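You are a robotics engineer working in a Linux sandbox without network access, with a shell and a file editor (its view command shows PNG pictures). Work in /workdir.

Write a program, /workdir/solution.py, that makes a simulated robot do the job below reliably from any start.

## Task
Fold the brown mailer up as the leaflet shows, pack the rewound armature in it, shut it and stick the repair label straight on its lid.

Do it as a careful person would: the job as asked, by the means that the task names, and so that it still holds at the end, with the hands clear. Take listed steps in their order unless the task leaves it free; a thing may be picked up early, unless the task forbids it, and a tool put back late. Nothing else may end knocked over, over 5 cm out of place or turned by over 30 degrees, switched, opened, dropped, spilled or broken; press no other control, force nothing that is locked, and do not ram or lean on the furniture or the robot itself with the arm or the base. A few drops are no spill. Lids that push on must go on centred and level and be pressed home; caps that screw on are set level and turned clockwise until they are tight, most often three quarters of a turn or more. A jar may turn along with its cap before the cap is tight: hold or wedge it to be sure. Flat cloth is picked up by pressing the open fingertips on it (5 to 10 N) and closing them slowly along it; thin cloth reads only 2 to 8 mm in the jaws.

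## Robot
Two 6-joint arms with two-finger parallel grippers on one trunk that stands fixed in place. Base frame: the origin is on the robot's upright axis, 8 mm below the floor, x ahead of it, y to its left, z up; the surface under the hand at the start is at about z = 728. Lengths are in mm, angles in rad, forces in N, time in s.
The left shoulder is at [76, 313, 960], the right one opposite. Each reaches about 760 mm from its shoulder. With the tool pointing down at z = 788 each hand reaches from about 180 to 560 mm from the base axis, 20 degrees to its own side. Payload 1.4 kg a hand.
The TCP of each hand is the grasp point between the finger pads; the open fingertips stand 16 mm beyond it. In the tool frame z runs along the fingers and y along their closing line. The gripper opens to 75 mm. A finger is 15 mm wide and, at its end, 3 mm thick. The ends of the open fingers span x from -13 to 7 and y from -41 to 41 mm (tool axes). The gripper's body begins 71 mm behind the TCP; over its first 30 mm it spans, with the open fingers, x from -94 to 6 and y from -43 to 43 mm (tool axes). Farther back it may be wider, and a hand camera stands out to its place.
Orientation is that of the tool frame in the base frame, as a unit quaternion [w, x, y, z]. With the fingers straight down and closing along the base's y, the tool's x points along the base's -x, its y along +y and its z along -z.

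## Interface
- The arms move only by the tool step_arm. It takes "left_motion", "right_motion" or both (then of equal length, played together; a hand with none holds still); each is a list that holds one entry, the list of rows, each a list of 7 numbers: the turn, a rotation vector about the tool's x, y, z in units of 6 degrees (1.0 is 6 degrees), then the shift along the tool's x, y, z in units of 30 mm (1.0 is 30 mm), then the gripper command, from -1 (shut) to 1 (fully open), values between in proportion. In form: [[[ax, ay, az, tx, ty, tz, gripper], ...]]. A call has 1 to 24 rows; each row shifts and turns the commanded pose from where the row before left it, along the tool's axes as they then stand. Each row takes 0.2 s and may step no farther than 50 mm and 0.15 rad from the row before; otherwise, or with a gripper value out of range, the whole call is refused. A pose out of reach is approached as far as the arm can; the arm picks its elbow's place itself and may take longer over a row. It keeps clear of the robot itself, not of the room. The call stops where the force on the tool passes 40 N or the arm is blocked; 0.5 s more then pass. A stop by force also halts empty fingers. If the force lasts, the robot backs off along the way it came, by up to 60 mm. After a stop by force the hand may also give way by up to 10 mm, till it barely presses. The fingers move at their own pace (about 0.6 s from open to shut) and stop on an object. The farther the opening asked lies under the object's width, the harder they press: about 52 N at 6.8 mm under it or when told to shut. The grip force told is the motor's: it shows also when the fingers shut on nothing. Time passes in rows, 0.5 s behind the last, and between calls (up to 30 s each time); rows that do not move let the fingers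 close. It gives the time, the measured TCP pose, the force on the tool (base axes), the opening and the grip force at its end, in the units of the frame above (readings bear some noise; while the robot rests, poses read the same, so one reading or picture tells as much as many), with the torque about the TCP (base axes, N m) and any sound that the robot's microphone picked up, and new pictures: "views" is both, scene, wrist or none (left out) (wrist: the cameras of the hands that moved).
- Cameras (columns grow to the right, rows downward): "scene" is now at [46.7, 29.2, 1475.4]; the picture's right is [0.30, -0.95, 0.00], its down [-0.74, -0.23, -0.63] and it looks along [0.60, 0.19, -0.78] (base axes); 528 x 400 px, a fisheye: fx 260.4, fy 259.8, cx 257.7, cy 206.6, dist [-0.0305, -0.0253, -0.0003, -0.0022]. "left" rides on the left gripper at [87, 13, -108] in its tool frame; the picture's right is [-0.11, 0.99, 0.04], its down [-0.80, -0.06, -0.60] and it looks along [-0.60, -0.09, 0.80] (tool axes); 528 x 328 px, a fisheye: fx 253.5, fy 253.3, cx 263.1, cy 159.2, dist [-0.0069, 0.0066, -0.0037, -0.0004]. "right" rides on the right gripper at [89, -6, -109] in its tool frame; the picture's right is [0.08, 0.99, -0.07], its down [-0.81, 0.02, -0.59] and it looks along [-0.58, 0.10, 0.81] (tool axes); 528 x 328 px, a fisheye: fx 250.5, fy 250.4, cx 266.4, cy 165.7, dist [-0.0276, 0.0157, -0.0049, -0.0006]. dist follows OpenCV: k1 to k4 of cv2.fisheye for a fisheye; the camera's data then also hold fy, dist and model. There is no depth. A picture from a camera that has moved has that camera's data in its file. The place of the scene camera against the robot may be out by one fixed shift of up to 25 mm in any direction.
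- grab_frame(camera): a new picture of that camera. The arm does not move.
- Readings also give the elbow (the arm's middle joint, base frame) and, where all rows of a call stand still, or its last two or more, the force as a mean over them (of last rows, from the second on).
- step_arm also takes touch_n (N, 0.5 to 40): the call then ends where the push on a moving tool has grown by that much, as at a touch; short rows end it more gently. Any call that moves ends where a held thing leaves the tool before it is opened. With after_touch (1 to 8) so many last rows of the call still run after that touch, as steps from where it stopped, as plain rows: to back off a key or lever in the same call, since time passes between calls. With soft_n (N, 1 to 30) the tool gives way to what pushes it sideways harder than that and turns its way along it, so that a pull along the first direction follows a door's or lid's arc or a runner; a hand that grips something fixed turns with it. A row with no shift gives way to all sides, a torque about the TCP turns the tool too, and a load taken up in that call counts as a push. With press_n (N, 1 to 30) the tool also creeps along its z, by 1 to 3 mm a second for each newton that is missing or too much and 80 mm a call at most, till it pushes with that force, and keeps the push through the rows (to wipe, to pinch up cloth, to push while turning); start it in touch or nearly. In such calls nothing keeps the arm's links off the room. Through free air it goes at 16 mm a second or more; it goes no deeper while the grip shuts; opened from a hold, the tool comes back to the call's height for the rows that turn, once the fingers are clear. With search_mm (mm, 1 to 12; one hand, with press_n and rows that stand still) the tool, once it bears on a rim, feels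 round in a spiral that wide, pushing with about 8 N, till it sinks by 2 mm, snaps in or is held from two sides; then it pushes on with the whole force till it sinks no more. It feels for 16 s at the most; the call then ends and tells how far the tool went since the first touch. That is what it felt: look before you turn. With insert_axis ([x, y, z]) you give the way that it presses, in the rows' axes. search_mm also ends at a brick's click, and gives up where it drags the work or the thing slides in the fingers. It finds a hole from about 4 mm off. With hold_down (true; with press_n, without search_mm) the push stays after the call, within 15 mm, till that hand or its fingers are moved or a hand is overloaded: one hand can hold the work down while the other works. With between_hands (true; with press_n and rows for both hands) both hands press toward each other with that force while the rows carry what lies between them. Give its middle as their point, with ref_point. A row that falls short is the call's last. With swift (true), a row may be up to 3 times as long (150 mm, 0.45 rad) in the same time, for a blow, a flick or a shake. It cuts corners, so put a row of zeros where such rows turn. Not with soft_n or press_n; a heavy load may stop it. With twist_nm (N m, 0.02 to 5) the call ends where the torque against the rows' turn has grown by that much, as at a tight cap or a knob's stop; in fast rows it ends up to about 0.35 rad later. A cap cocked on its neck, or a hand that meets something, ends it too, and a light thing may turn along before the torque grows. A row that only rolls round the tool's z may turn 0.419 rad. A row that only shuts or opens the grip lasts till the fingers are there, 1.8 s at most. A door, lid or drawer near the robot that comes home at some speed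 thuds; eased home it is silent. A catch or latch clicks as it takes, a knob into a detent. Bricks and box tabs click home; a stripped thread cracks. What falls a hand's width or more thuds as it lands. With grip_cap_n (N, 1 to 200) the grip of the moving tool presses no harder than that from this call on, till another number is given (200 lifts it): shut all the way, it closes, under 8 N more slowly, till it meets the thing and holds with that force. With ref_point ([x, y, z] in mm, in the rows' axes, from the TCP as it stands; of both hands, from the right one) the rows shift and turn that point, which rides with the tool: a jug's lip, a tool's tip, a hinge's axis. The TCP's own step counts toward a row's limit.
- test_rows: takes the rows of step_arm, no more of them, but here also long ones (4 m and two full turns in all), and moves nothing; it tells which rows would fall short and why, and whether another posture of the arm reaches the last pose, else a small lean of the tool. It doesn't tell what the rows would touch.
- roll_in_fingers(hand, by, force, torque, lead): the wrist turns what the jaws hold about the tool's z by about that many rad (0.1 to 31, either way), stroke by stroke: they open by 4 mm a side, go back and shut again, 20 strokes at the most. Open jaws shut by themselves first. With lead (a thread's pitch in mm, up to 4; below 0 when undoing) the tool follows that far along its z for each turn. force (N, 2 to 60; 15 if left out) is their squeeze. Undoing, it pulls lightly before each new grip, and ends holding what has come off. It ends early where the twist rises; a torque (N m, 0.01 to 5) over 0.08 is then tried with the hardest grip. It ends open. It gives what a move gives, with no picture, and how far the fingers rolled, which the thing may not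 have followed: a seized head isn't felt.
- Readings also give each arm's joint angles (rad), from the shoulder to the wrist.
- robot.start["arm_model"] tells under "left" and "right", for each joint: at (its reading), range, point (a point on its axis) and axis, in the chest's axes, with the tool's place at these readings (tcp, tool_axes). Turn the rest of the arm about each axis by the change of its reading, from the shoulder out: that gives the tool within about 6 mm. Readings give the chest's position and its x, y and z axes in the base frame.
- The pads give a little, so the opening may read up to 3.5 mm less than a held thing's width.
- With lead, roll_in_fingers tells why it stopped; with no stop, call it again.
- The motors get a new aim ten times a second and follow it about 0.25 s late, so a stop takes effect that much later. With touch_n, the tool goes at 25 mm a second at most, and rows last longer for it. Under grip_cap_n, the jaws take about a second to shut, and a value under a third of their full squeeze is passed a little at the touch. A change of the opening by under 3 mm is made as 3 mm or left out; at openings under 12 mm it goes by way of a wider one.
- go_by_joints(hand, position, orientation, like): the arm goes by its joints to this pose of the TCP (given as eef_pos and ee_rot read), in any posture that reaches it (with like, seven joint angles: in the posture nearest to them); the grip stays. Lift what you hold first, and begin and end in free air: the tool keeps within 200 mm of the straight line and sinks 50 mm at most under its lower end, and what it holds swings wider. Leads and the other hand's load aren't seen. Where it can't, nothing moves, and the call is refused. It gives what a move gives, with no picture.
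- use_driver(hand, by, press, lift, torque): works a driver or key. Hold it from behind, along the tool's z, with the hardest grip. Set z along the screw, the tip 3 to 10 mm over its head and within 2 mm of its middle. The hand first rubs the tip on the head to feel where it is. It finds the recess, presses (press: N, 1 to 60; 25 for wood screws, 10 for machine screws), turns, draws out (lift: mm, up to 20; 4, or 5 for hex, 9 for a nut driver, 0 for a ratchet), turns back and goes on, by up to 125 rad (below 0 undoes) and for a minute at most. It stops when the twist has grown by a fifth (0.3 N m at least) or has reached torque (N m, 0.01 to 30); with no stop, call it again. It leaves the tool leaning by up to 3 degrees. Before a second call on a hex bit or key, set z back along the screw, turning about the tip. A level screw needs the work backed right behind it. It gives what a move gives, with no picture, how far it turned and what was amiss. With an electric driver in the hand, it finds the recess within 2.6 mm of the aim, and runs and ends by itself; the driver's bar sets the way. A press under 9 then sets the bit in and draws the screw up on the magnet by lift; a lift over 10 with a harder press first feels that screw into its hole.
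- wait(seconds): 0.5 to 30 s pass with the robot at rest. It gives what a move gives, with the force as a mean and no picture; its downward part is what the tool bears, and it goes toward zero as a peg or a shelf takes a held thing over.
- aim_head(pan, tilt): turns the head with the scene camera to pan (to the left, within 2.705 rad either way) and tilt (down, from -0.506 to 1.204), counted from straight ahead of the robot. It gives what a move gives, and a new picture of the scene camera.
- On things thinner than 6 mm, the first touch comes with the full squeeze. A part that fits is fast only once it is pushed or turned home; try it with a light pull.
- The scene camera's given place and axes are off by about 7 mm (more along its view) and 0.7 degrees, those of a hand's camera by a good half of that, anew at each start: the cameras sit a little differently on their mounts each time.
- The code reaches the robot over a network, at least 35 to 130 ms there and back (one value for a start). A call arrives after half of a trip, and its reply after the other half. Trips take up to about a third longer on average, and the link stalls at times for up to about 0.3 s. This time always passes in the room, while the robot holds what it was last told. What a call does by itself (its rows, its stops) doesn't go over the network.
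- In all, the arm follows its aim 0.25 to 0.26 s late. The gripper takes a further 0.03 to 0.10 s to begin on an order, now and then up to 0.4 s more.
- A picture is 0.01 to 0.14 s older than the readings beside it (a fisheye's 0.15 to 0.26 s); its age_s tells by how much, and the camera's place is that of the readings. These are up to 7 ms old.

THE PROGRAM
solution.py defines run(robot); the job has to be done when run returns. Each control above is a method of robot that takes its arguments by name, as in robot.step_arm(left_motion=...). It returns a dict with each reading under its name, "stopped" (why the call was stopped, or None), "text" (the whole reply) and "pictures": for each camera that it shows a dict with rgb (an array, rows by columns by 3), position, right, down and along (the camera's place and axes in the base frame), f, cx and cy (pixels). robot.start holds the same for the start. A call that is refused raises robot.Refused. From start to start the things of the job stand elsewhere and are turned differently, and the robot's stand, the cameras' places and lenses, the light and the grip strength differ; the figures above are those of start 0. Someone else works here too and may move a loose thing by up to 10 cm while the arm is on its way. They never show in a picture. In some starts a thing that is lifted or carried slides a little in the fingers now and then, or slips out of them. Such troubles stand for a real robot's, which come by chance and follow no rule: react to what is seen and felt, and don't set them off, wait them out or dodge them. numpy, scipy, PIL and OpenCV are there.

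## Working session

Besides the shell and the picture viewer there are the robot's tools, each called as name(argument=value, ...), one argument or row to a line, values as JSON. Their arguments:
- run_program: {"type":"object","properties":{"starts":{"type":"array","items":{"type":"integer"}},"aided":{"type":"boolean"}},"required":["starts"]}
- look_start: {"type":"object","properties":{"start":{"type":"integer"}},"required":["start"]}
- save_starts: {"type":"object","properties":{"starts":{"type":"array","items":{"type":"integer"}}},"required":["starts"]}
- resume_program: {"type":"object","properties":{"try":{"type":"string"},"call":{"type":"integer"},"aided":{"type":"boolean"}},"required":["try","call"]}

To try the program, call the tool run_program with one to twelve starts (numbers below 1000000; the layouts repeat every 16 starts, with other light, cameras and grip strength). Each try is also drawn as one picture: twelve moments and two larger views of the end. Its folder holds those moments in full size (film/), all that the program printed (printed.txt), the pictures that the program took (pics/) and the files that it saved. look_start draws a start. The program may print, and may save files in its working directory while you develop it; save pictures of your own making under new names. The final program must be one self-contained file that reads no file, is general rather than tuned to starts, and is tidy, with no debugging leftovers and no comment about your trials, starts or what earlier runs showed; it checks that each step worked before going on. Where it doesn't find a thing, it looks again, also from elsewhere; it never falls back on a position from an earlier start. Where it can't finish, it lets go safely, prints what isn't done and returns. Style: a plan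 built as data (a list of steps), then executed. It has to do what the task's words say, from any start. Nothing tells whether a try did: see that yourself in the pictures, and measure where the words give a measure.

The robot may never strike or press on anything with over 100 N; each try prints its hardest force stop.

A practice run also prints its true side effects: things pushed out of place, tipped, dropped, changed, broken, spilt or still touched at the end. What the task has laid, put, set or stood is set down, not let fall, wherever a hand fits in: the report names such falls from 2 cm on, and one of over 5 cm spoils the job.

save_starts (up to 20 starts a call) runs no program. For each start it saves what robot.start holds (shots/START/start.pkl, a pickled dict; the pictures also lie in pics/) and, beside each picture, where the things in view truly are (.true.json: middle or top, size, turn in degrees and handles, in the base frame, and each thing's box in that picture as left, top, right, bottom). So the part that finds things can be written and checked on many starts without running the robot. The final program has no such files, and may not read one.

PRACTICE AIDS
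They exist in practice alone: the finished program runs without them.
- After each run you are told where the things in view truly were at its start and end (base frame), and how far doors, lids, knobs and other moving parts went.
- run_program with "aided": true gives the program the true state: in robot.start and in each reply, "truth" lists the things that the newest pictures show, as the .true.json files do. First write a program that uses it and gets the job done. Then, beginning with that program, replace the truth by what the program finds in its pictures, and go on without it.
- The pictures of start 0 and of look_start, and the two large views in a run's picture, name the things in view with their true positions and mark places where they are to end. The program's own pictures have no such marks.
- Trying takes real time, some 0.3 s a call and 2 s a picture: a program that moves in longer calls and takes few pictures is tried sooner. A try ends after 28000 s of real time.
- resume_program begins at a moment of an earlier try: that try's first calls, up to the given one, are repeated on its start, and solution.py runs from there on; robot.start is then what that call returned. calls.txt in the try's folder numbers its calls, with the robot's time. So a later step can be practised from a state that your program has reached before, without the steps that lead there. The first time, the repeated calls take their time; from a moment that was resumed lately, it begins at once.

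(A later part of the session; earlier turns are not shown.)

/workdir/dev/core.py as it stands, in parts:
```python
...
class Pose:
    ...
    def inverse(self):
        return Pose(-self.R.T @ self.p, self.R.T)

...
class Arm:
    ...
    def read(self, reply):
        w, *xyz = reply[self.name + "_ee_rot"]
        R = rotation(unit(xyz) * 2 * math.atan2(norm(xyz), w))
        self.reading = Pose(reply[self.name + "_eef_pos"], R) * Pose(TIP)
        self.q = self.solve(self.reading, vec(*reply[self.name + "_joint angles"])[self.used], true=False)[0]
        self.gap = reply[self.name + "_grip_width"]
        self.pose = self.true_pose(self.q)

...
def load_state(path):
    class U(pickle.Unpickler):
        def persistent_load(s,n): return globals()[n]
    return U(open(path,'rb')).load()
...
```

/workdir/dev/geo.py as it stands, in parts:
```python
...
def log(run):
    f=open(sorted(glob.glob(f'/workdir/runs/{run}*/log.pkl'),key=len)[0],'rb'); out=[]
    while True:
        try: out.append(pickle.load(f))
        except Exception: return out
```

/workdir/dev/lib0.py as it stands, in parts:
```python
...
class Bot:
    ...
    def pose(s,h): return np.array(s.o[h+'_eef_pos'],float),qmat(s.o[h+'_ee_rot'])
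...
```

run_program(
  starts=[1000,1001,1002,1003,1004,1005,1006,1007,1008,1009],
)

```text
start 1000: the program ran to its end; ended at 888 s after 495 calls; force stops 0; side effects: none; picture: runs/128_start1000/film.png
truly, at the start (base frame, mm): brown mailer middle [323.0, -43.0, 728.0], turned -96.0 degrees; rewound armature middle [318.0, 256.0, 745.0], turned -40.0 degrees; brown mailer inside top [327.0, -43.0, 730.0], turned -96.0 degrees; repair label middle [262.0, -366.0, 802.0], turned -106.0 degrees; brown mailer right outer wall middle [310.0, -170.0, 728.0], turned to -0.0 degrees (shut 90.0, open 0.0); brown mailer right wall top middle [307.0, -203.0, 728.0], turned to -0.0 degrees (shut 90.0, open 0.0); brown mailer right back ear middle [386.0, -165.0, 728.0], turned to 0.0 degrees (shut 90.0, open 0.0); brown mailer right inner wall middle [304.0, -235.0, 728.0], turned to -0.0 degrees (shut 90.0, open 0.0); brown mailer right front ear middle [238.0, -150.0, 728.0], turned to -0.0 degrees (shut 90.0, open 0.0); brown mailer right lid wing middle [462.0, -165.0, 728.0], turned to 0.0 degrees (shut 90.0, open 0.0); brown mailer back wall middle [399.0, -50.0, 728.0], turned to -0.0 degrees (shut 90.0, open 0.0); brown mailer left wall top middle [339.0, 117.0, 728.0], turned to -0.0 degrees (shut 90.0, open 0.0); brown mailer left outer wall middle [336.0, 85.0, 728.0], turned to -0.0 degrees (shut 90.0, open 0.0); brown mailer left inner wall middle [342.0, 149.0, 728.0], turned to -0.0 degrees (shut 90.0, open 0.0); label feeder middle [310.0, -379.0, 764.0], turned -106.0 degrees; brown mailer left front ear middle [260.0, 79.0, 728.0], turned to -0.0 degrees (shut 90.0, open 0.0)
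truly, at the end (base frame, mm): brown mailer middle [394.0, -10.0, 728.0], turned -59.0 degrees; repair label middle [408.0, -25.0, 787.0], turned -58.0 degrees; label feeder middle [310.0, -379.0, 764.0], turned -106.0 degrees; brown mailer left wall top middle [345.0, 71.0, 787.0], turned to 93.0 degrees (shut 90.0, open 0.0); brown mailer right wall top middle [444.0, -91.0, 787.0], turned to 90.0 degrees (shut 90.0, open 0.0); brown mailer left back ear middle [367.0, 85.0, 756.0], turned to 89.4 degrees (shut 90.0, open 0.0); brown mailer left outer wall middle [343.0, 74.0, 758.0], turned to 89.6 degrees (shut 90.0, open 0.0); brown mailer right outer wall middle [445.0, -94.0, 758.0], turned to 89.5 degrees (shut 90.0, open 0.0); brown mailer left inner wall middle [347.0, 68.0, 758.0], turned to 86.3 degrees (shut 90.0, open 0.0); brown mailer left lid wing middle [351.0, 65.0, 764.0], turned to 91.9 degrees (shut 90.0, open 0.0); brown mailer right inner wall middle [442.0, -88.0, 759.0], turned to 89.3 degrees (shut 90.0, open 0.0); brown mailer front wall middle [354.0, -34.0, 758.0], turned to 89.1 degrees (shut 90.0, open 0.0); brown mailer tuck flap middle [357.0, -33.0, 757.0], turned to 88.1 degrees (shut 90.0, open 0.0); brown mailer lid middle [394.0, -10.0, 785.0], turned to 91.5 degrees (shut 90.0, open 0.0); brown mailer back wall middle [433.0, 14.0, 758.0], turned to 91.3 degrees (shut 90.0, open 0.0); leaflet middle [685.0, -201.0, 860.0], turned -101.0 degrees
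truly, parts that move: brown mailer right outer wall turns from 90 (shut) to 0 (open) degrees: -0 at the start, -0 to 90.4 on the way, 89.5 at the end; brown mailer right wall top turns from 90 (shut) to 0 (open) degrees: -0 at the start, -0 to 96.3 on the way, 90 at the end; brown mailer right back ear turns from 90 (shut) to 0 (open) degrees: 0 at the start, -25.7 to 150.6 on the way, 89.4 at the end; brown mailer right inner wall turns from 90 (shut) to 0 (open) degrees: -0 at the start, -0 to 108.1 on the way, 89.3 at the end; brown mailer right front ear turns from 90 (shut) to 0 (open) degrees: -0 at the start, -16.3 to 170.2 on the way, 89.9 at the end; brown mailer right lid wing turns from 90 (shut) to 0 (open) degrees: 0 at the start, -0.4 to 172 on the way, 91.3 at the end; brown mailer back wall turns from 90 (shut) to 0 (open) degrees: -0 at the start, -0 to 147 on the way, 91.3 at the end; brown mailer left wall top turns from 90 (shut) to 0 (open) degrees: -0 at the start, -1.4 to 98.5 on the way, 93 at the end
The armature is packed, and the mailer is shut and labelled.

start 1001: the program ran to its end; ended at 940 s after 509 calls; force stops 0; side effects: none; picture: runs/128_start1001/film.png
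truly, at the start (base frame, mm): brown mailer middle [410.0, 242.0, 717.0], turned -143.0 degrees; rewound armature middle [445.0, 472.0, 734.0], turned -124.0 degrees; brown mailer inside top [412.0, 239.0, 719.0], turned -143.0 degrees; repair label middle [492.0, -316.0, 791.0], turned -62.0 degrees; label feeder middle [536.0, -292.0, 753.0], turned -62.0 degrees; brown mailer front wall middle [365.0, 303.0, 717.0], turned to 0.0 degrees (shut 90.0, open 0.0); brown mailer right front ear middle [273.0, 233.0, 717.0], turned to -0.0 degrees (shut 90.0, open 0.0); brown mailer left front ear middle [458.0, 370.0, 717.0], turned to -0.0 degrees (shut 90.0, open 0.0); brown mailer right outer wall middle [307.0, 166.0, 717.0], turned to -0.0 degrees (shut 90.0, open 0.0)
truly, at the end (base frame, mm): brown mailer middle [403.0, 110.0, 717.0], turned -61.0 degrees; repair label middle [414.0, 92.0, 776.0], turned -60.0 degrees; brown mailer left wall top middle [356.0, 193.0, 776.0], turned to 93.9 degrees (shut 90.0, open 0.0); brown mailer left outer wall middle [355.0, 196.0, 747.0], turned to 89.6 degrees (shut 90.0, open 0.0); brown mailer left lid wing middle [362.0, 186.0, 753.0], turned to 92.5 degrees (shut 90.0, open 0.0); brown mailer left inner wall middle [358.0, 190.0, 747.0], turned to 85.4 degrees (shut 90.0, open 0.0); label feeder middle [536.0, -293.0, 753.0], turned -62.0 degrees; brown mailer lid middle [403.0, 110.0, 774.0], turned to 91.5 degrees (shut 90.0, open 0.0); brown mailer back wall middle [443.0, 133.0, 747.0], turned to 91.3 degrees (shut 90.0, open 0.0); brown mailer front wall middle [362.0, 87.0, 746.0], turned to 89.1 degrees (shut 90.0, open 0.0); brown mailer right wall top middle [449.0, 27.0, 776.0], turned to 92.1 degrees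 (shut 90.0, open 0.0); brown mailer right inner wall middle [447.0, 31.0, 747.0], turned to 87.2 degrees (shut 90.0, open 0.0); brown mailer right outer wall middle [451.0, 24.0, 747.0], turned to 89.5 degrees (shut 90.0, open 0.0)
truly, parts that move: brown mailer front wall turns from 90 (shut) to 0 (open) degrees: 0 at the start, 0 to 143.7 on the way, 89.1 at the end; brown mailer right front ear turns from 90 (shut) to 0 (open) degrees: -0 at the start, -15.3 to 169.7 on the way, 90 at the end; brown mailer left front ear turns from 90 (shut) to 0 (open) degrees: -0 at the start, -15.3 to 170.2 on the way, 89.8 at the end; brown mailer right outer wall turns from 90 (shut) to 0 (open) degrees: -0 at the start, -0 to 90.4 on the way, 89.5 at the end; brown mailer left outer wall turns from 90 (shut) to 0 (open) degrees: -0 at the start, -0 to 90.4 on the way, 89.6 at the end; brown mailer right wall top turns from 90 (shut) to 0 (open) degrees: -0 at the start, -0 to 96.3 on the way, 92.1 at the end; brown mailer left wall top turns from 90 (shut) to 0 (open) degrees: -0 at the start, -0.7 to 98.3 on the way, 93.9 at the end; brown mailer right inner wall turns from 90 (shut) to 0 (open) degrees: 0 at the start, 0 to 110.6 on the way, 87.2 at the end
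The armature is packed, and the mailer is shut and labelled.

start 1002: the program ran to its end; ended at 942 s after 521 calls; force stops 0; side effects: none; picture: runs/128_start1002/film.png
truly, at the start (base frame, mm): brown mailer middle [393.0, 54.0, 731.0], turned 175.0 degrees; rewound armature middle [394.0, 345.0, 748.0], turned 145.0 degrees; brown mailer inside top [393.0, 50.0, 733.0], turned 175.0 degrees; repair label middle [414.0, -255.0, 805.0], turned -122.0 degrees; label feeder middle [457.0, -281.0, 767.0], turned -122.0 degrees; brown mailer tuck flap middle [373.0, -166.0, 731.0], turned to -0.0 degrees (shut 90.0, open 0.0); salvaged wire skein middle [664.0, 648.0, 738.0], turned -81.0 degrees; brown mailer lid middle [380.0, -96.0, 731.0], turned to -0.0 degrees (shut 90.0, open 0.0)
truly, at the end (base frame, mm): repair label middle [407.0, 94.0, 790.0], turned -59.0 degrees; brown mailer left wall top middle [348.0, 191.0, 790.0], turned to 93.8 degrees (shut 90.0, open 0.0); brown mailer left outer wall middle [346.0, 194.0, 761.0], turned to 89.6 degrees (shut 90.0, open 0.0); label feeder middle [456.0, -282.0, 767.0], turned -121.0 degrees; brown mailer left lid wing middle [354.0, 184.0, 767.0], turned to 92.7 degrees (shut 90.0, open 0.0); brown mailer left inner wall middle [350.0, 188.0, 761.0], turned to 85.4 degrees (shut 90.0, open 0.0); brown mailer lid middle [398.0, 110.0, 788.0], turned to 91.5 degrees (shut 90.0, open 0.0); brown mailer back wall middle [437.0, 134.0, 761.0], turned to 91.3 degrees (shut 90.0, open 0.0); brown mailer front wall middle [357.0, 85.0, 760.0], turned to 89.1 degrees (shut 90.0, open 0.0); brown mailer right wall top middle [447.0, 28.0, 790.0], turned to 93.9 degrees (shut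 90.0, open 0.0); brown mailer right inner wall middle [445.0, 32.0, 761.0], turned to 85.4 degrees (shut 90.0, open 0.0); brown mailer right outer wall middle [449.0, 26.0, 761.0], turned to 89.6 degrees (shut 90.0, open 0.0); leaflet middle [689.0, 189.0, 862.0], turned -69.0 degrees
truly, parts that move: brown mailer tuck flap turns from 90 (shut) to 0 (open) degrees: -0 at the start, -2 to 129.7 on the way, 88.1 at the end; brown mailer lid turns from 90 (shut) to 0 (open) degrees: -0 at the start, -3 to 91.5 on the way, 91.5 at the end; brown mailer right front ear turns from 90 (shut) to 0 (open) degrees: -0 at the start, -18.5 to 163.1 on the way, 89.4 at the end; brown mailer right lid wing turns from 90 (shut) to 0 (open) degrees: 0 at the start, 0 to 172 on the way, 91 at the end; brown mailer front wall turns from 90 (shut) to 0 (open) degrees: 0 at the start, 0 to 144.8 on the way, 89.1 at the end; brown mailer back wall turns from 90 (shut) to 0 (open) degrees: -0 at the start, -0.1 to 146.6 on the way, 91.3 at the end; brown mailer left outer wall turns from 90 (shut) to 0 (open) degrees: -0 at the start, -0 to 90.4 on the way, 89.6 at the end; brown mailer left front ear turns from 90 (shut) to 0 (open) degrees: -0 at the start, -18.5 to 171.8 on the way, 89.9 at the end
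The armature is packed, and the mailer is shut and labelled.

start 1003: the program ran to its end; ended at 831 s after 470 calls; force stops 0; side effects: none; picture: runs/128_start1003/film.png
truly, at the start (base frame, mm): brown mailer middle [415.0, 197.0, 724.0], turned -62.0 degrees; rewound armature middle [351.0, 507.0, 740.0], turned -169.0 degrees; brown mailer inside top [418.0, 199.0, 725.0], turned -62.0 degrees; repair label middle [581.0, -209.0, 798.0], turned -53.0 degrees; brown mailer left inner wall middle [324.0, 368.0, 724.0], turned to -0.0 degrees (shut 90.0, open 0.0); brown mailer left wall top middle [339.0, 339.0, 724.0], turned to -0.0 degrees (shut 90.0, open 0.0); label feeder middle [621.0, -179.0, 760.0], turned -53.0 degrees; brown mailer left outer wall middle [355.0, 310.0, 724.0], turned to -0.0 degrees (shut 90.0, open 0.0); brown mailer left front ear middle [295.0, 264.0, 724.0], turned to -0.0 degrees (shut 90.0, open 0.0); brown mailer left back ear middle [427.0, 334.0, 724.0], turned to 0.0 degrees (shut 90.0, open 0.0); brown mailer left lid wing middle [497.0, 363.0, 724.0], turned to 0.0 degrees (shut 90.0, open 0.0)
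truly, at the end (base frame, mm): brown mailer middle [394.0, 105.0, 724.0], turned -60.0 degrees; repair label middle [407.0, 86.0, 782.0], turned -61.0 degrees; brown mailer left wall top middle [347.0, 188.0, 783.0], turned to 90.7 degrees (shut 90.0, open 0.0); brown mailer left outer wall middle [345.0, 191.0, 754.0], turned to 89.5 degrees (shut 90.0, open 0.0); brown mailer left lid wing middle [352.0, 182.0, 759.0], turned to 90.4 degrees (shut 90.0, open 0.0); brown mailer left inner wall middle [349.0, 185.0, 754.0], turned to 88.6 degrees (shut 90.0, open 0.0); brown mailer lid middle [394.0, 106.0, 781.0], turned to 91.5 degrees (shut 90.0, open 0.0); brown mailer back wall middle [434.0, 128.0, 753.0], turned to 91.3 degrees (shut 90.0, open 0.0); brown mailer front wall middle [353.0, 82.0, 753.0], turned to 89.1 degrees (shut 90.0, open 0.0); brown mailer right wall top middle [442.0, 23.0, 783.0], turned to 87.3 degrees (shut 90.0, open 0.0); brown mailer right inner wall middle [440.0, 26.0, 754.0], turned to 92.0 degrees (shut 90.0, open 0.0); brown mailer right outer wall middle [443.0, 20.0, 754.0], turned to 89.5 degrees (shut 90.0, open 0.0); label feeder middle [621.0, -180.0, 760.0], turned -52.0 degrees
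truly, parts that move: brown mailer left inner wall turns from 90 (shut) to 0 (open) degrees: -0 at the start, -0.4 to 109.5 on the way, 88.6 at the end; brown mailer left wall top turns from 90 (shut) to 0 (open) degrees: -0 at the start, -0.8 to 98.8 on the way, 90.7 at the end; brown mailer left outer wall turns from 90 (shut) to 0 (open) degrees: -0 at the start, -1.7 to 90.4 on the way, 89.5 at the end; brown mailer left front ear turns from 90 (shut) to 0 (open) degrees: -0 at the start, -11.5 to 169.7 on the way, 89.4 at the end; brown mailer left back ear turns from 90 (shut) to 0 (open) degrees: 0 at the start, -26.4 to 144.7 on the way, 89.4 at the end; brown mailer left lid wing turns from 90 (shut) to 0 (open) degrees: 0 at the start, -0.9 to 172 on the way, 90.4 at the end; brown mailer front wall turns from 90 (shut) to 0 (open) degrees: 0 at the start, 0 to 141.9 on the way, 89.1 at the end; brown mailer back wall turns from 90 (shut) to 0 (open) degrees: -0 at the start, -0 to 147.2 on the way, 91.3 at the end
The armature is packed, and the mailer is shut and labelled.

start 1004: the program ran to its end; ended at 941 s after 515 calls; force stops 0; side effects: none; picture: runs/128_start1004/film.png
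truly, at the start (base frame, mm): brown mailer middle [457.0, 78.0, 725.0], turned 133.0 degrees; rewound armature middle [487.0, 368.0, 742.0], turned -130.0 degrees; brown mailer inside top [454.0, 75.0, 727.0], turned 133.0 degrees; repair label middle [509.0, -291.0, 799.0], turned -107.0 degrees; brown mailer right outer wall middle [370.0, 172.0, 725.0], turned to -0.0 degrees (shut 90.0, open 0.0); brown mailer right wall top middle [347.0, 196.0, 725.0], turned to -0.0 degrees (shut 90.0, open 0.0); brown mailer right inner wall middle [326.0, 219.0, 725.0], turned to -0.0 degrees (shut 90.0, open 0.0); brown mailer right back ear middle [324.0, 112.0, 725.0], turned to 0.0 degrees (shut 90.0, open 0.0); brown mailer right front ear middle [433.0, 213.0, 725.0], turned to -0.0 degrees (shut 90.0, open 0.0); brown mailer right lid wing middle [273.0, 55.0, 725.0], turned to 0.0 degrees (shut 90.0, open 0.0); brown mailer back wall middle [401.0, 26.0, 725.0], turned to -0.0 degrees (shut 90.0, open 0.0); brown mailer front wall middle [512.0, 129.0, 725.0], turned to 0.0 degrees (shut 90.0, open 0.0); brown mailer lid middle [346.0, -24.0, 725.0], turned to -0.0 degrees (shut 90.0, open 0.0); label feeder middle [556.0, -306.0, 761.0], turned -107.0 degrees; brown mailer tuck flap middle [294.0, -73.0, 725.0], turned to -0.0 degrees (shut 90.0, open 0.0); brown mailer left back ear middle [480.0, -57.0, 725.0], turned to 0.0 degrees (shut 90.0, open 0.0)
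truly, at the end (base frame, mm): brown mailer middle [408.0, 89.0, 725.0], turned -86.0 degrees; repair label middle [415.0, 67.0, 784.0], turned -86.0 degrees; brown mailer left wall top middle [401.0, 184.0, 785.0], turned to 86.5 degrees (shut 90.0, open 0.0); brown mailer left outer wall middle [401.0, 187.0, 755.0], turned to 89.5 degrees (shut 90.0, open 0.0); brown mailer left inner wall middle [402.0, 180.0, 756.0], turned to 92.8 degrees (shut 90.0, open 0.0); brown mailer left lid wing middle [404.0, 175.0, 761.0], turned to 92.0 degrees (shut 90.0, open 0.0); brown mailer left back ear middle [427.0, 186.0, 753.0], turned to 89.4 degrees (shut 90.0, open 0.0); label feeder middle [555.0, -306.0, 761.0], turned -106.0 degrees; brown mailer lid middle [409.0, 89.0, 782.0], turned to 91.5 degrees (shut 90.0, open 0.0); brown mailer front wall middle [362.0, 86.0, 755.0], turned to 89.1 degrees (shut 90.0, open 0.0); brown mailer back wall middle [454.0, 93.0, 755.0], turned to 91.3 degrees (shut 90.0, open 0.0); brown mailer right wall top middle [416.0, -6.0, 784.0], turned to 94.2 degrees (shut 90.0, open 0.0); brown mailer right outer wall middle [416.0, -9.0, 755.0], turned to 89.6 degrees (shut 90.0, open 0.0); brown mailer right inner wall middle [415.0, -2.0, 755.0], turned to 85.1 degrees (shut 90.0, open 0.0)
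truly, parts that move: brown mailer right outer wall turns from 90 (shut) to 0 (open) degrees: -0 at the start, -0 to 90.4 on the way, 89.6 at the end; brown mailer right wall top turns from 90 (shut) to 0 (open) degrees: -0 at the start, -0 to 97.9 on the way, 94.2 at the end; brown mailer right inner wall turns from 90 (shut) to 0 (open) degrees: -0 at the start, -0 to 109.8 on the way, 85.1 at the end; brown mailer right back ear turns from 90 (shut) to 0 (open) degrees: 0 at the start, -17.4 to 147.4 on the way, 89.4 at the end; brown mailer right front ear turns from 90 (shut) to 0 (open) degrees: -0 at the start, -19.1 to 165.5 on the way, 89.4 at the end; brown mailer right lid wing turns from 90 (shut) to 0 (open) degrees: 0 at the start, -1.3 to 172 on the way, 93.1 at the end; brown mailer back wall turns from 90 (shut) to 0 (open) degrees: -0 at the start, -0 to 143.9 on the way, 91.3 at the end; brown mailer front wall turns from 90 (shut) to 0 (open) degrees: 0 at the start, 0 to 145 on the way, 89.1 at the end
The armature is packed, and the mailer is shut and labelled.

start 1005: the program ran to its end; ended at 918 s after 494 calls; force stops 0; side effects: none; picture: runs/128_start1005/film.png
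truly, at the start (base frame, mm): brown mailer middle [517.0, 95.0, 718.0], turned 148.0 degrees; rewound armature middle [639.0, 310.0, 734.0], turned -92.0 degrees; brown mailer inside top [515.0, 91.0, 719.0], turned 148.0 degrees; repair label middle [467.0, -336.0, 792.0], turned -75.0 degrees; brown mailer tuck flap middle [399.0, -92.0, 718.0], turned to -0.0 degrees (shut 90.0, open 0.0); brown mailer right lid wing middle [345.0, 26.0, 718.0], turned to 0.0 degrees (shut 90.0, open 0.0); brown mailer lid middle [437.0, -32.0, 718.0], turned to -0.0 degrees (shut 90.0, open 0.0); brown mailer right back ear middle [380.0, 94.0, 718.0], turned to 0.0 degrees (shut 90.0, open 0.0); brown mailer left lid wing middle [528.0, -90.0, 718.0], turned to 0.0 degrees (shut 90.0, open 0.0); brown mailer back wall middle [476.0, 30.0, 718.0], turned to -0.0 degrees (shut 90.0, open 0.0); label feeder middle [515.0, -323.0, 754.0], turned -75.0 degrees; brown mailer left back ear middle [574.0, -30.0, 718.0], turned to 0.0 degrees (shut 90.0, open 0.0); brown mailer right outer wall middle [409.0, 163.0, 718.0], turned to -0.0 degrees (shut 90.0, open 0.0); brown mailer right wall top middle [381.0, 181.0, 718.0], turned to -0.0 degrees (shut 90.0, open 0.0); brown mailer right inner wall middle [354.0, 198.0, 718.0], turned to -0.0 degrees (shut 90.0, open 0.0); brown mailer left outer wall middle [625.0, 26.0, 718.0], turned to -0.0 degrees (shut 90.0, open 0.0)
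truly, at the end (base frame, mm): brown mailer middle [382.0, 50.0, 718.0], turned -70.0 degrees; repair label middle [390.0, 33.0, 776.0], turned -72.0 degrees; brown mailer left wall top middle [350.0, 140.0, 777.0], turned to 92.1 degrees (shut 90.0, open 0.0); brown mailer left outer wall middle [349.0, 143.0, 747.0], turned to 89.5 degrees (shut 90.0, open 0.0); brown mailer left back ear middle [374.0, 149.0, 745.0], turned to 89.4 degrees (shut 90.0, open 0.0); brown mailer left inner wall middle [351.0, 136.0, 748.0], turned to 87.2 degrees (shut 90.0, open 0.0); brown mailer left lid wing middle [355.0, 131.0, 753.0], turned to 93.7 degrees (shut 90.0, open 0.0); label feeder middle [514.0, -324.0, 754.0], turned -73.0 degrees; brown mailer lid middle [382.0, 50.0, 775.0], turned to 91.5 degrees (shut 90.0, open 0.0); brown mailer back wall middle [425.0, 66.0, 747.0], turned to 91.3 degrees (shut 90.0, open 0.0); brown mailer tuck flap middle [341.0, 35.0, 746.0], turned to 88.1 degrees (shut 90.0, open 0.0); brown mailer front wall middle [338.0, 34.0, 747.0], turned to 89.1 degrees (shut 90.0, open 0.0); brown mailer right wall top middle [414.0, -39.0, 776.0], turned to 93.8 degrees (shut 90.0, open 0.0); brown mailer right outer wall middle [416.0, -42.0, 747.0], turned to 89.6 degrees (shut 90.0, open 0.0); brown mailer right inner wall middle [413.0, -36.0, 748.0], turned to 85.5 degrees (shut 90.0, open 0.0)
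truly, parts that move: brown mailer tuck flap turns from 90 (shut) to 0 (open) degrees: -0 at the start, -1 to 132 on the way, 88.1 at the end; brown mailer right lid wing turns from 90 (shut) to 0 (open) degrees: 0 at the start, -0.5 to 172 on the way, 92.6 at the end; brown mailer lid turns from 90 (shut) to 0 (open) degrees: -0 at the start, -1.4 to 91.5 on the way, 91.5 at the end; brown mailer right back ear turns from 90 (shut) to 0 (open) degrees: 0 at the start, -24 to 152.1 on the way, 89.4 at the end; brown mailer left lid wing turns from 90 (shut) to 0 (open) degrees: 0 at the start, -2.1 to 172 on the way, 93.7 at the end; brown mailer back wall turns from 90 (shut) to 0 (open) degrees: -0 at the start, -0 to 146.4 on the way, 91.3 at the end; brown mailer left back ear turns from 90 (shut) to 0 (open) degrees: 0 at the start, -24 to 149.2 on the way, 89.4 at the end; brown mailer right outer wall turns from 90 (shut) to 0 (open) degrees: -0 at the start, -0.1 to 90.4 on the way, 89.6 at the end
The armature is packed, and the mailer is shut and labelled.

start 1006: the program ran to its end; ended at 915 s after 505 calls; force stops 0; side effects: none; picture: runs/128_start1006/film.png
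truly, at the start (base frame, mm): brown mailer middle [454.0, -110.0, 723.0], turned -113.0 degrees; rewound armature middle [402.0, 292.0, 740.0], turned -100.0 degrees; brown mailer inside top [458.0, -111.0, 725.0], turned -113.0 degrees; repair label middle [488.0, -410.0, 797.0], turned -98.0 degrees; brown mailer right inner wall middle [378.0, -287.0, 723.0], turned to -0.0 degrees (shut 90.0, open 0.0); brown mailer right wall top middle [390.0, -257.0, 723.0], turned to -0.0 degrees (shut 90.0, open 0.0); brown mailer right outer wall middle [403.0, -227.0, 723.0], turned to -0.0 degrees (shut 90.0, open 0.0); brown mailer right back ear middle [477.0, -245.0, 723.0], turned to 0.0 degrees (shut 90.0, open 0.0); brown mailer right front ear middle [340.0, -186.0, 723.0], turned to -0.0 degrees (shut 90.0, open 0.0); label feeder middle [537.0, -417.0, 759.0], turned -98.0 degrees; brown mailer right lid wing middle [549.0, -269.0, 723.0], turned to 0.0 degrees (shut 90.0, open 0.0); brown mailer back wall middle [524.0, -140.0, 723.0], turned to -0.0 degrees (shut 90.0, open 0.0); brown mailer front wall middle [385.0, -80.0, 723.0], turned to 0.0 degrees (shut 90.0, open 0.0); brown mailer left front ear middle [432.0, 25.0, 723.0], turned to -0.0 degrees (shut 90.0, open 0.0); brown mailer lid middle [592.0, -170.0, 723.0], turned to -0.0 degrees (shut 90.0, open 0.0); brown mailer left outer wall middle [505.0, 8.0, 723.0], turned to -0.0 degrees (shut 90.0, open 0.0)
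truly, at the end (base frame, mm): brown mailer middle [396.0, 47.0, 723.0], turned -72.0 degrees; repair label middle [406.0, 23.0, 782.0], turned -72.0 degrees; brown mailer left wall top middle [366.0, 138.0, 782.0], turned to 93.8 degrees (shut 90.0, open 0.0); brown mailer left outer wall middle [365.0, 141.0, 753.0], turned to 89.6 degrees (shut 90.0, open 0.0); brown mailer left lid wing middle [371.0, 130.0, 759.0], turned to 91.1 degrees (shut 90.0, open 0.0); brown mailer left inner wall middle [367.0, 134.0, 753.0], turned to 85.5 degrees (shut 90.0, open 0.0); label feeder middle [536.0, -418.0, 759.0], turned -97.0 degrees; brown mailer lid middle [396.0, 47.0, 780.0], turned to 91.5 degrees (shut 90.0, open 0.0); brown mailer back wall middle [439.0, 61.0, 753.0], turned to 91.3 degrees (shut 90.0, open 0.0); brown mailer front wall middle [351.0, 33.0, 752.0], turned to 89.1 degrees (shut 90.0, open 0.0); brown mailer right wall top middle [425.0, -43.0, 782.0], turned to 93.4 degrees (shut 90.0, open 0.0); brown mailer right outer wall middle [426.0, -46.0, 753.0], turned to 89.6 degrees (shut 90.0, open 0.0); brown mailer right inner wall middle [424.0, -40.0, 753.0], turned to 85.8 degrees (shut 90.0, open 0.0)
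truly, parts that move: brown mailer right inner wall turns from 90 (shut) to 0 (open) degrees: -0 at the start, -0 to 110.2 on the way, 85.8 at the end; brown mailer right wall top turns from 90 (shut) to 0 (open) degrees: -0 at the start, -0 to 97.5 on the way, 93.4 at the end; brown mailer right outer wall turns from 90 (shut) to 0 (open) degrees: -0 at the start, -0.1 to 90.4 on the way, 89.6 at the end; brown mailer right back ear turns from 90 (shut) to 0 (open) degrees: 0 at the start, -18.7 to 154.6 on the way, 89.4 at the end; brown mailer right front ear turns from 90 (shut) to 0 (open) degrees: -0 at the start, -20.2 to 169.4 on the way, 89.4 at the end; brown mailer right lid wing turns from 90 (shut) to 0 (open) degrees: 0 at the start, -1.3 to 172 on the way, 91.1 at the end; brown mailer back wall turns from 90 (shut) to 0 (open) degrees: -0 at the start, -0.1 to 144.4 on the way, 91.3 at the end; brown mailer front wall turns from 90 (shut) to 0 (open) degrees: 0 at the start, 0 to 145.4 on the way, 89.1 at the end
The armature is packed, and the mailer is shut and labelled.

start 1007: the program ran to its end; ended at 898 s after 486 calls; force stops 0; side effects: none; picture: runs/128_start1007/film.png
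truly, at the start (base frame, mm): brown mailer middle [441.0, 135.0, 712.0], turned -78.0 degrees; rewound armature middle [536.0, 441.0, 728.0], turned 164.0 degrees; brown mailer inside top [445.0, 136.0, 713.0], turned -78.0 degrees; repair label middle [502.0, -206.0, 786.0], turned -64.0 degrees; brown mailer left inner wall middle [402.0, 323.0, 712.0], turned to -0.0 degrees (shut 90.0, open 0.0); brown mailer left wall top middle [408.0, 292.0, 712.0], turned to -0.0 degrees (shut 90.0, open 0.0); brown mailer left front ear middle [345.0, 232.0, 712.0], turned to -0.0 degrees (shut 90.0, open 0.0); label feeder middle [547.0, -184.0, 748.0], turned -64.0 degrees; brown mailer left outer wall middle [415.0, 260.0, 712.0], turned to -0.0 degrees (shut 90.0, open 0.0)
truly, at the end (base frame, mm): brown mailer middle [406.0, 162.0, 712.0], turned -58.0 degrees; repair label middle [419.0, 146.0, 770.0], turned -59.0 degrees; brown mailer left wall top middle [355.0, 243.0, 771.0], turned to 93.3 degrees (shut 90.0, open 0.0); brown mailer left lid wing middle [361.0, 236.0, 747.0], turned to 91.6 degrees (shut 90.0, open 0.0); brown mailer left outer wall middle [353.0, 246.0, 741.0], turned to 89.6 degrees (shut 90.0, open 0.0); brown mailer left inner wall middle [357.0, 239.0, 742.0], turned to 86.0 degrees (shut 90.0, open 0.0); brown mailer lid middle [406.0, 162.0, 768.0], turned to 91.5 degrees (shut 90.0, open 0.0); brown mailer back wall middle [444.0, 186.0, 741.0], turned to 91.3 degrees (shut 90.0, open 0.0); brown mailer front wall middle [366.0, 137.0, 741.0], turned to 89.1 degrees (shut 90.0, open 0.0); brown mailer right wall top middle [456.0, 81.0, 770.0], turned to 93.8 degrees (shut 90.0, open 0.0); label feeder middle [547.0, -185.0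, 748.0], turned -63.0 degrees; brown mailer right inner wall middle [454.0, 84.0, 742.0], turned to 85.5 degrees (shut 90.0, open 0.0); brown mailer right outer wall middle [458.0, 78.0, 741.0], turned to 89.6 degrees (shut 90.0, open 0.0)
truly, parts that move: brown mailer left inner wall turns from 90 (shut) to 0 (open) degrees: -0 at the start, -0 to 110.8 on the way, 86 at the end; brown mailer left wall top turns from 90 (shut) to 0 (open) degrees: -0 at the start, -0 to 98.4 on the way, 93.3 at the end; brown mailer left front ear turns from 90 (shut) to 0 (open) degrees: -0 at the start, -14.3 to 172 on the way, 89.4 at the end; brown mailer left outer wall turns from 90 (shut) to 0 (open) degrees: -0 at the start, -0 to 90.4 on the way, 89.6 at the end; brown mailer left back ear turns from 90 (shut) to 0 (open) degrees: 0 at the start, -18.5 to 141.9 on the way, 89.4 at the end; brown mailer front wall turns from 90 (shut) to 0 (open) degrees: 0 at the start, 0 to 143.3 on the way, 89.1 at the end; brown mailer back wall turns from 90 (shut) to 0 (open) degrees: -0 at the start, -0 to 144.5 on the way, 91.3 at the end; brown mailer right front ear turns from 90 (shut) to 0 (open) degrees: -0 at the start, -14.3 to 164.7 on the way, 89.4 at the end
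The armature is packed, and the mailer is shut and labelled.

start 1008: the program ran to its end; ended at 885 s after 479 calls; force stops 0; side effects: none; picture: runs/128_start1008/film.png
truly, at the start (base frame, mm): brown mailer middle [391.0, 82.0, 729.0], turned 83.0 degrees; rewound armature middle [510.0, 301.0, 746.0], turned -170.0 degrees; brown mailer inside top [387.0, 83.0, 731.0], turned 83.0 degrees; repair label middle [393.0, -305.0, 803.0], turned -73.0 degrees; brown mailer left back ear middle [302.0, -22.0, 729.0], turned to 0.0 degrees (shut 90.0, open 0.0); brown mailer left lid wing middle [228.0, -6.0, 729.0], turned to 0.0 degrees (shut 90.0, open 0.0); brown mailer left wall top middle [370.0, -77.0, 729.0], turned to -0.0 degrees (shut 90.0, open 0.0); brown mailer left outer wall middle [374.0, -44.0, 729.0], turned to -0.0 degrees (shut 90.0, open 0.0); brown mailer left inner wall middle [366.0, -109.0, 729.0], turned to -0.0 degrees (shut 90.0, open 0.0); brown mailer back wall middle [315.0, 92.0, 729.0], turned to -0.0 degrees (shut 90.0, open 0.0); brown mailer lid middle [241.0, 102.0, 729.0], turned to -0.0 degrees (shut 90.0, open 0.0); brown mailer left front ear middle [450.0, -41.0, 729.0], turned to -0.0 degrees (shut 90.0, open 0.0); brown mailer tuck flap middle [171.0, 111.0, 729.0], turned to -0.0 degrees (shut 90.0, open 0.0); brown mailer front wall middle [466.0, 73.0, 729.0], turned to -0.0 degrees (shut 90.0, open 0.0); label feeder middle [441.0, -290.0, 765.0], turned -73.0 degrees; brown mailer right inner wall middle [415.0, 274.0, 729.0], turned to -0.0 degrees (shut 90.0, open 0.0)
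truly, at the end (base frame, mm): repair label middle [411.0, 92.0, 788.0], turned -59.0 degrees; brown mailer left wall top middle [349.0, 190.0, 788.0], turned to 94.0 degrees (shut 90.0, open 0.0); label feeder middle [440.0, -292.0, 765.0], turned -71.0 degrees; brown mailer left outer wall middle [347.0, 192.0, 759.0], turned to 89.6 degrees (shut 90.0, open 0.0); brown mailer left lid wing middle [355.0, 183.0, 765.0], turned to 90.5 degrees (shut 90.0, open 0.0); brown mailer left inner wall middle [351.0, 186.0, 759.0], turned to 85.3 degrees (shut 90.0, open 0.0); brown mailer lid middle [398.0, 108.0, 786.0], turned to 91.5 degrees (shut 90.0, open 0.0); brown mailer back wall middle [437.0, 132.0, 759.0], turned to 91.3 degrees (shut 90.0, open 0.0); brown mailer tuck flap middle [361.0, 85.0, 758.0], turned to 88.1 degrees (shut 90.0, open 0.0); brown mailer front wall middle [358.0, 84.0, 759.0], turned to 89.1 degrees (shut 90.0, open 0.0); brown mailer right wall top middle [447.0, 27.0, 788.0], turned to 94.0 degrees (shut 90.0, open 0.0); brown mailer right inner wall middle [445.0, 30.0, 759.0], turned to 85.3 degrees (shut 90.0, open 0.0); brown mailer right outer wall middle [449.0, 24.0, 759.0], turned to 89.6 degrees (shut 90.0, open 0.0); winding wire reel middle [641.0, -589.0, 765.0], turned -173.0 degrees
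truly, parts that move: brown mailer left back ear turns from 90 (shut) to 0 (open) degrees: 0 at the start, -25.7 to 144.4 on the way, 89.4 at the end; brown mailer left lid wing turns from 90 (shut) to 0 (open) degrees: 0 at the start, 0 to 171.9 on the way, 90.5 at the end; brown mailer left wall top turns from 90 (shut) to 0 (open) degrees: -0 at the start, -1.5 to 97.8 on the way, 94 at the end; brown mailer left outer wall turns from 90 (shut) to 0 (open) degrees: -0 at the start, -0 to 90.4 on the way, 89.6 at the end; brown mailer left inner wall turns from 90 (shut) to 0 (open) degrees: -0 at the start, -1.4 to 107.4 on the way, 85.3 at the end; brown mailer back wall turns from 90 (shut) to 0 (open) degrees: -0 at the start, -0 to 147 on the way, 91.3 at the end; brown mailer lid turns from 90 (shut) to 0 (open) degrees: -0 at the start, -1.4 to 91.5 on the way, 91.5 at the end; brown mailer left front ear turns from 90 (shut) to 0 (open) degrees: -0 at the start, -17.3 to 171.7 on the way, 89.4 at the end
The armature is packed, and the mailer is shut and labelled.

start 1009: the program ran to its end; ended at 852 s after 491 calls; force stops 0; side effects: none; picture: runs/128_start1009/film.png
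truly, at the start (base frame, mm): brown mailer middle [443.0, 69.0, 726.0], turned -62.0 degrees; rewound armature middle [551.0, 354.0, 742.0], turned 0.0 degrees; brown mailer inside top [447.0, 71.0, 727.0], turned -62.0 degrees; repair label middle [325.0, -393.0, 800.0], turned -102.0 degrees; brown mailer left front ear middle [323.0, 135.0, 726.0], turned to -0.0 degrees (shut 90.0, open 0.0); brown mailer right front ear middle [433.0, -67.0, 726.0], turned to -0.0 degrees (shut 90.0, open 0.0); brown mailer left outer wall middle [382.0, 182.0, 726.0], turned to -0.0 degrees (shut 90.0, open 0.0); brown mailer left wall top middle [367.0, 211.0, 726.0], turned to -0.0 degrees (shut 90.0, open 0.0); brown mailer left inner wall middle [352.0, 239.0, 726.0], turned to -0.0 degrees (shut 90.0, open 0.0); brown mailer front wall middle [377.0, 33.0, 726.0], turned to 0.0 degrees (shut 90.0, open 0.0); brown mailer right wall top middle [520.0, -72.0, 726.0], turned to -0.0 degrees (shut 90.0, open 0.0); brown mailer right inner wall middle [535.0, -100.0, 726.0], turned to -0.0 degrees (shut 90.0, open 0.0); brown mailer right outer wall middle [504.0, -43.0, 726.0], turned to -0.0 degrees (shut 90.0, open 0.0); brown mailer left back ear middle [454.0, 206.0, 726.0], turned to 0.0 degrees (shut 90.0, open 0.0); label feeder middle [374.0, -403.0, 762.0], turned -102.0 degrees; brown mailer back wall middle [510.0, 106.0, 726.0], turned to -0.0 degrees (shut 90.0, open 0.0)
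truly, at the end (base frame, mm): repair label middle [411.0, 27.0, 784.0], turned -76.0 degrees; label feeder middle [374.0, -403.0, 762.0], turned -102.0 degrees; brown mailer left wall top middle [380.0, 142.0, 784.0], turned to 93.7 degrees (shut 90.0, open 0.0); brown mailer left outer wall middle [379.0, 145.0, 755.0], turned to 89.5 degrees (shut 90.0, open 0.0); brown mailer left inner wall middle [381.0, 138.0, 755.0], turned to 85.6 degrees (shut 90.0, open 0.0); brown mailer left lid wing middle [384.0, 133.0, 761.0], turned to 92.4 degrees (shut 90.0, open 0.0); brown mailer lid middle [404.0, 49.0, 782.0], turned to 91.5 degrees (shut 90.0, open 0.0); brown mailer back wall middle [448.0, 61.0, 755.0], turned to 91.3 degrees (shut 90.0, open 0.0); brown mailer front wall middle [358.0, 38.0, 755.0], turned to 89.1 degrees (shut 90.0, open 0.0); brown mailer right wall top middle [427.0, -43.0, 785.0], turned to 88.6 degrees (shut 90.0, open 0.0); brown mailer right outer wall middle [428.0, -46.0, 755.0], turned to 89.5 degrees (shut 90.0, open 0.0); brown mailer right inner wall middle [426.0, -39.0, 756.0], turned to 90.7 degrees (shut 90.0, open 0.0)
truly, parts that move: brown mailer left front ear turns from 90 (shut) to 0 (open) degrees: -0 at the start, -9.5 to 165.7 on the way, 89.4 at the end; brown mailer right front ear turns from 90 (shut) to 0 (open) degrees: -0 at the start, -9.5 to 169.3 on the way, 89.4 at the end; brown mailer left outer wall turns from 90 (shut) to 0 (open) degrees: -0 at the start, -0.3 to 90.4 on the way, 89.5 at the end; brown mailer left wall top turns from 90 (shut) to 0 (open) degrees: -0 at the start, -1.6 to 98.6 on the way, 93.7 at the end; brown mailer left inner wall turns from 90 (shut) to 0 (open) degrees: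 -0 at the start, -1.5 to 105.6 on the way, 85.6 at the end; brown mailer front wall turns from 90 (shut) to 0 (open) degrees: 0 at the start, -0.4 to 141 on the way, 89.1 at the end; brown mailer right wall top turns from 90 (shut) to 0 (open) degrees: -0 at the start, -0 to 92.7 on the way, 88.6 at the end; brown mailer right inner wall turns from 90 (shut) to 0 (open) degrees: -0 at the start, -0 to 110.7 on the way, 90.7 at the end
The armature is packed, and the mailer is shut and labelled.
```

```bash
cd /workdir && mkdir -p keep && cp final.py keep/final_128.py && cp -r src keep/src_128
```

```text
(no output)
```

View /workdir/runs/128_start1005/film.png

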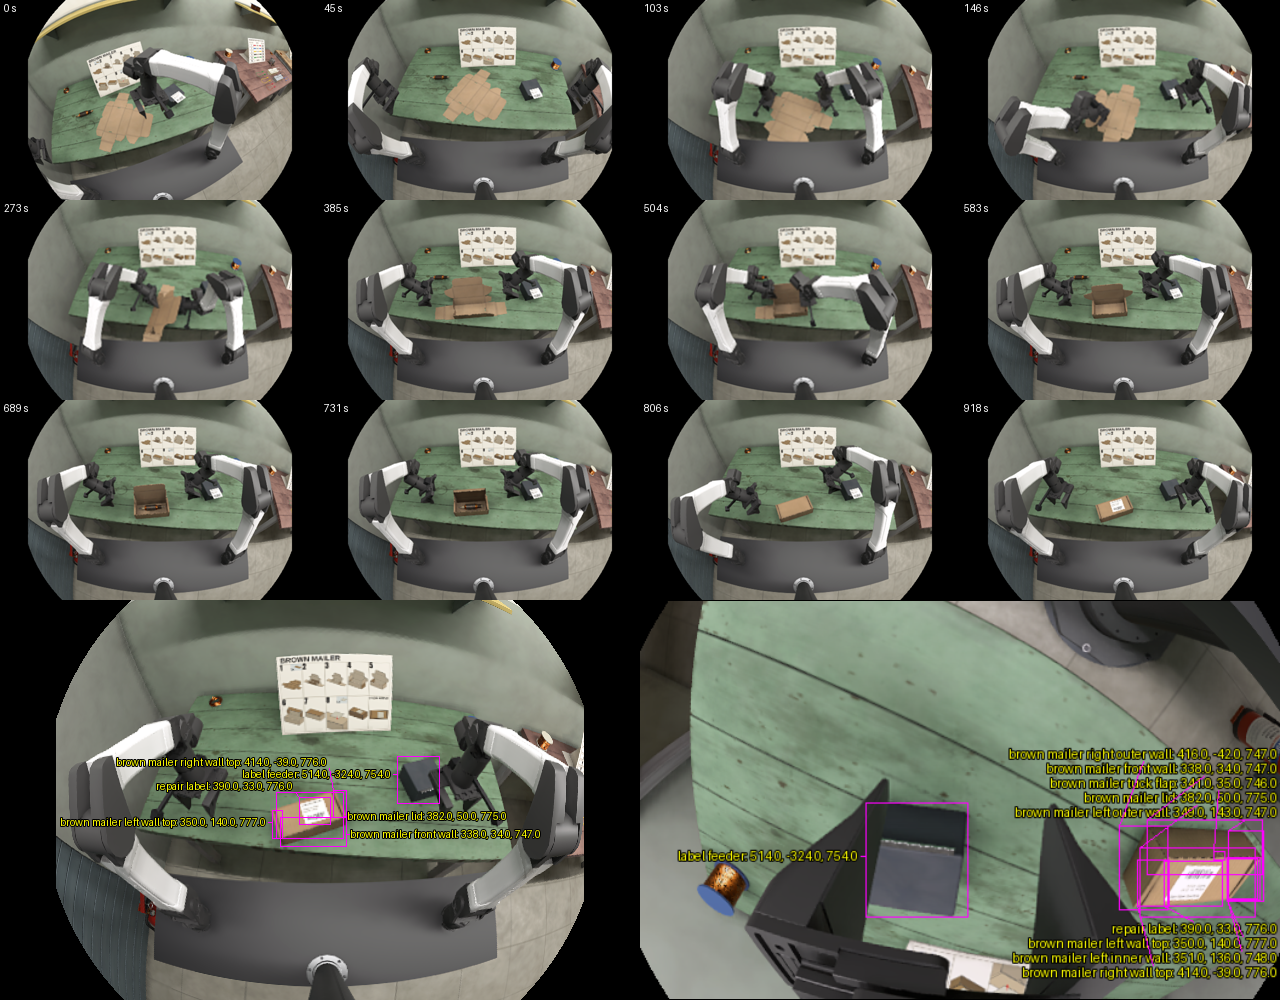

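```bash
cd /workdir && cat > dev/inhand.py <<'EOF'
# the held armature's true pose in the hand, at the look from the other arm
import sys,glob,os; sys.path.insert(0,'/workdir/dev')
from core import *
from geo import log
out=[]
for d in sorted(glob.glob('/workdir/runs/1[0-9][0-9]_*')):
    if int(d.split('/')[-1][:3])<int(sys.argv[1]) or not os.path.exists(d+'/state13.pkl') or not os.path.exists(d+'/state12.pkl'): continue
    try: job,n0=load_state(d+'/state12.pkl'); n1=load_state(d+'/state13.pkl')[1]
    except Exception as e: continue
    L=log(d.split('/')[-1]); a=job.left
    if len(L)<n1: continue
    for i in range(n0,n1):
        o=L[i][2]
        if 'left_eef_pos' in o: a.read(o)
        t=[t for t in o.get('truth') or [] if t['name']=='rewound armature']
        if t and 24<a.gap<40:
            e=a.pose.inverse()(job.dev(t[0]['centre'])); out.append(f"{d.split('start')[1]}:{e[0]:.0f},{e[1]:.0f},{e[2]:.0f} t{t[0]['tilt']} g{a.gap:.0f}"); break
print(len(out),' | '.join(out))
EOF
python3 dev/inhand.py 105
```

```text
48 10:-6,-3,-9 t0 g36 | 2:1,-2,-7 t22 g36 | 8:-2,-1,-7 t0 g36 | 11:-1,-1,-6 t0 g36 | 15:2,-2,-6 t12 g36 | 8:-5,-1,-6 t0 g36 | 9:-6,2,-7 t0 g36 | 12:4,-1,-6 t0 g36 | 13:-3,-1,-3 t2 g36 | 14:-3,-2,-8 t0 g36 | 32:-1,2,-7 t2 g36 | 33:-4,-5,-5 t1 g36 | 37:-5,-2,-9 t1 g36 | 38:9,-5,-2 t3 g35 | 39:-5,-3,-10 t0 g36 | 35:0,-1,-7 t2 g36 | 36:0,-2,-8 t2 g36 | 38:11,-2,-4 t10 g35 | 40:-2,-1,-7 t0 g36 | 41:-2,-3,-7 t0 g36 | 45:-5,-0,3 t18 g35 | 44:-5,-3,-8 t0 g38 | 50:2,0,-5 t23 g38 | 51:-5,1,-9 t0 g38 | 53:-5,-3,-9 t0 g38 | 54:9,3,-7 t11 g38 | 59:4,-2,-7 t0 g38 | 93:-3,-0,-6 t1 g38 | 141:1,-3,-7 t0 g38 | 49:6,-2,-6 t1 g38 | 52:-7,-4,-7 t0 g38 | 55:-2,-3,-8 t0 g38 | 56:-7,-2,-8 t0 g38 | 57:2,-0,-8 t18 g38 | 58:-2,-2,-9 t11 g38 | 62:-3,-2,-8 t1 g38 | 63:-8,-2,-8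 t11 g38 | 64:-0,-2,-8 t0 g38 | 141:-8,2,-4 t0 g38 | 56:-2,-2,-7 t0 g38 | 60:-3,-2,-8 t0 g38 | 65:3,-2,-7 t10 g38 | 66:-4,-4,-4 t45 g38 | 67:-4,-1,-9 t0 g38 | 68:-7,-2,-7 t0 g38 | 69:-10,-5,-9 t2 g38 | 70:7,-2,-8 t0 g38 | 71:0,-1,-8 t1 g38
```

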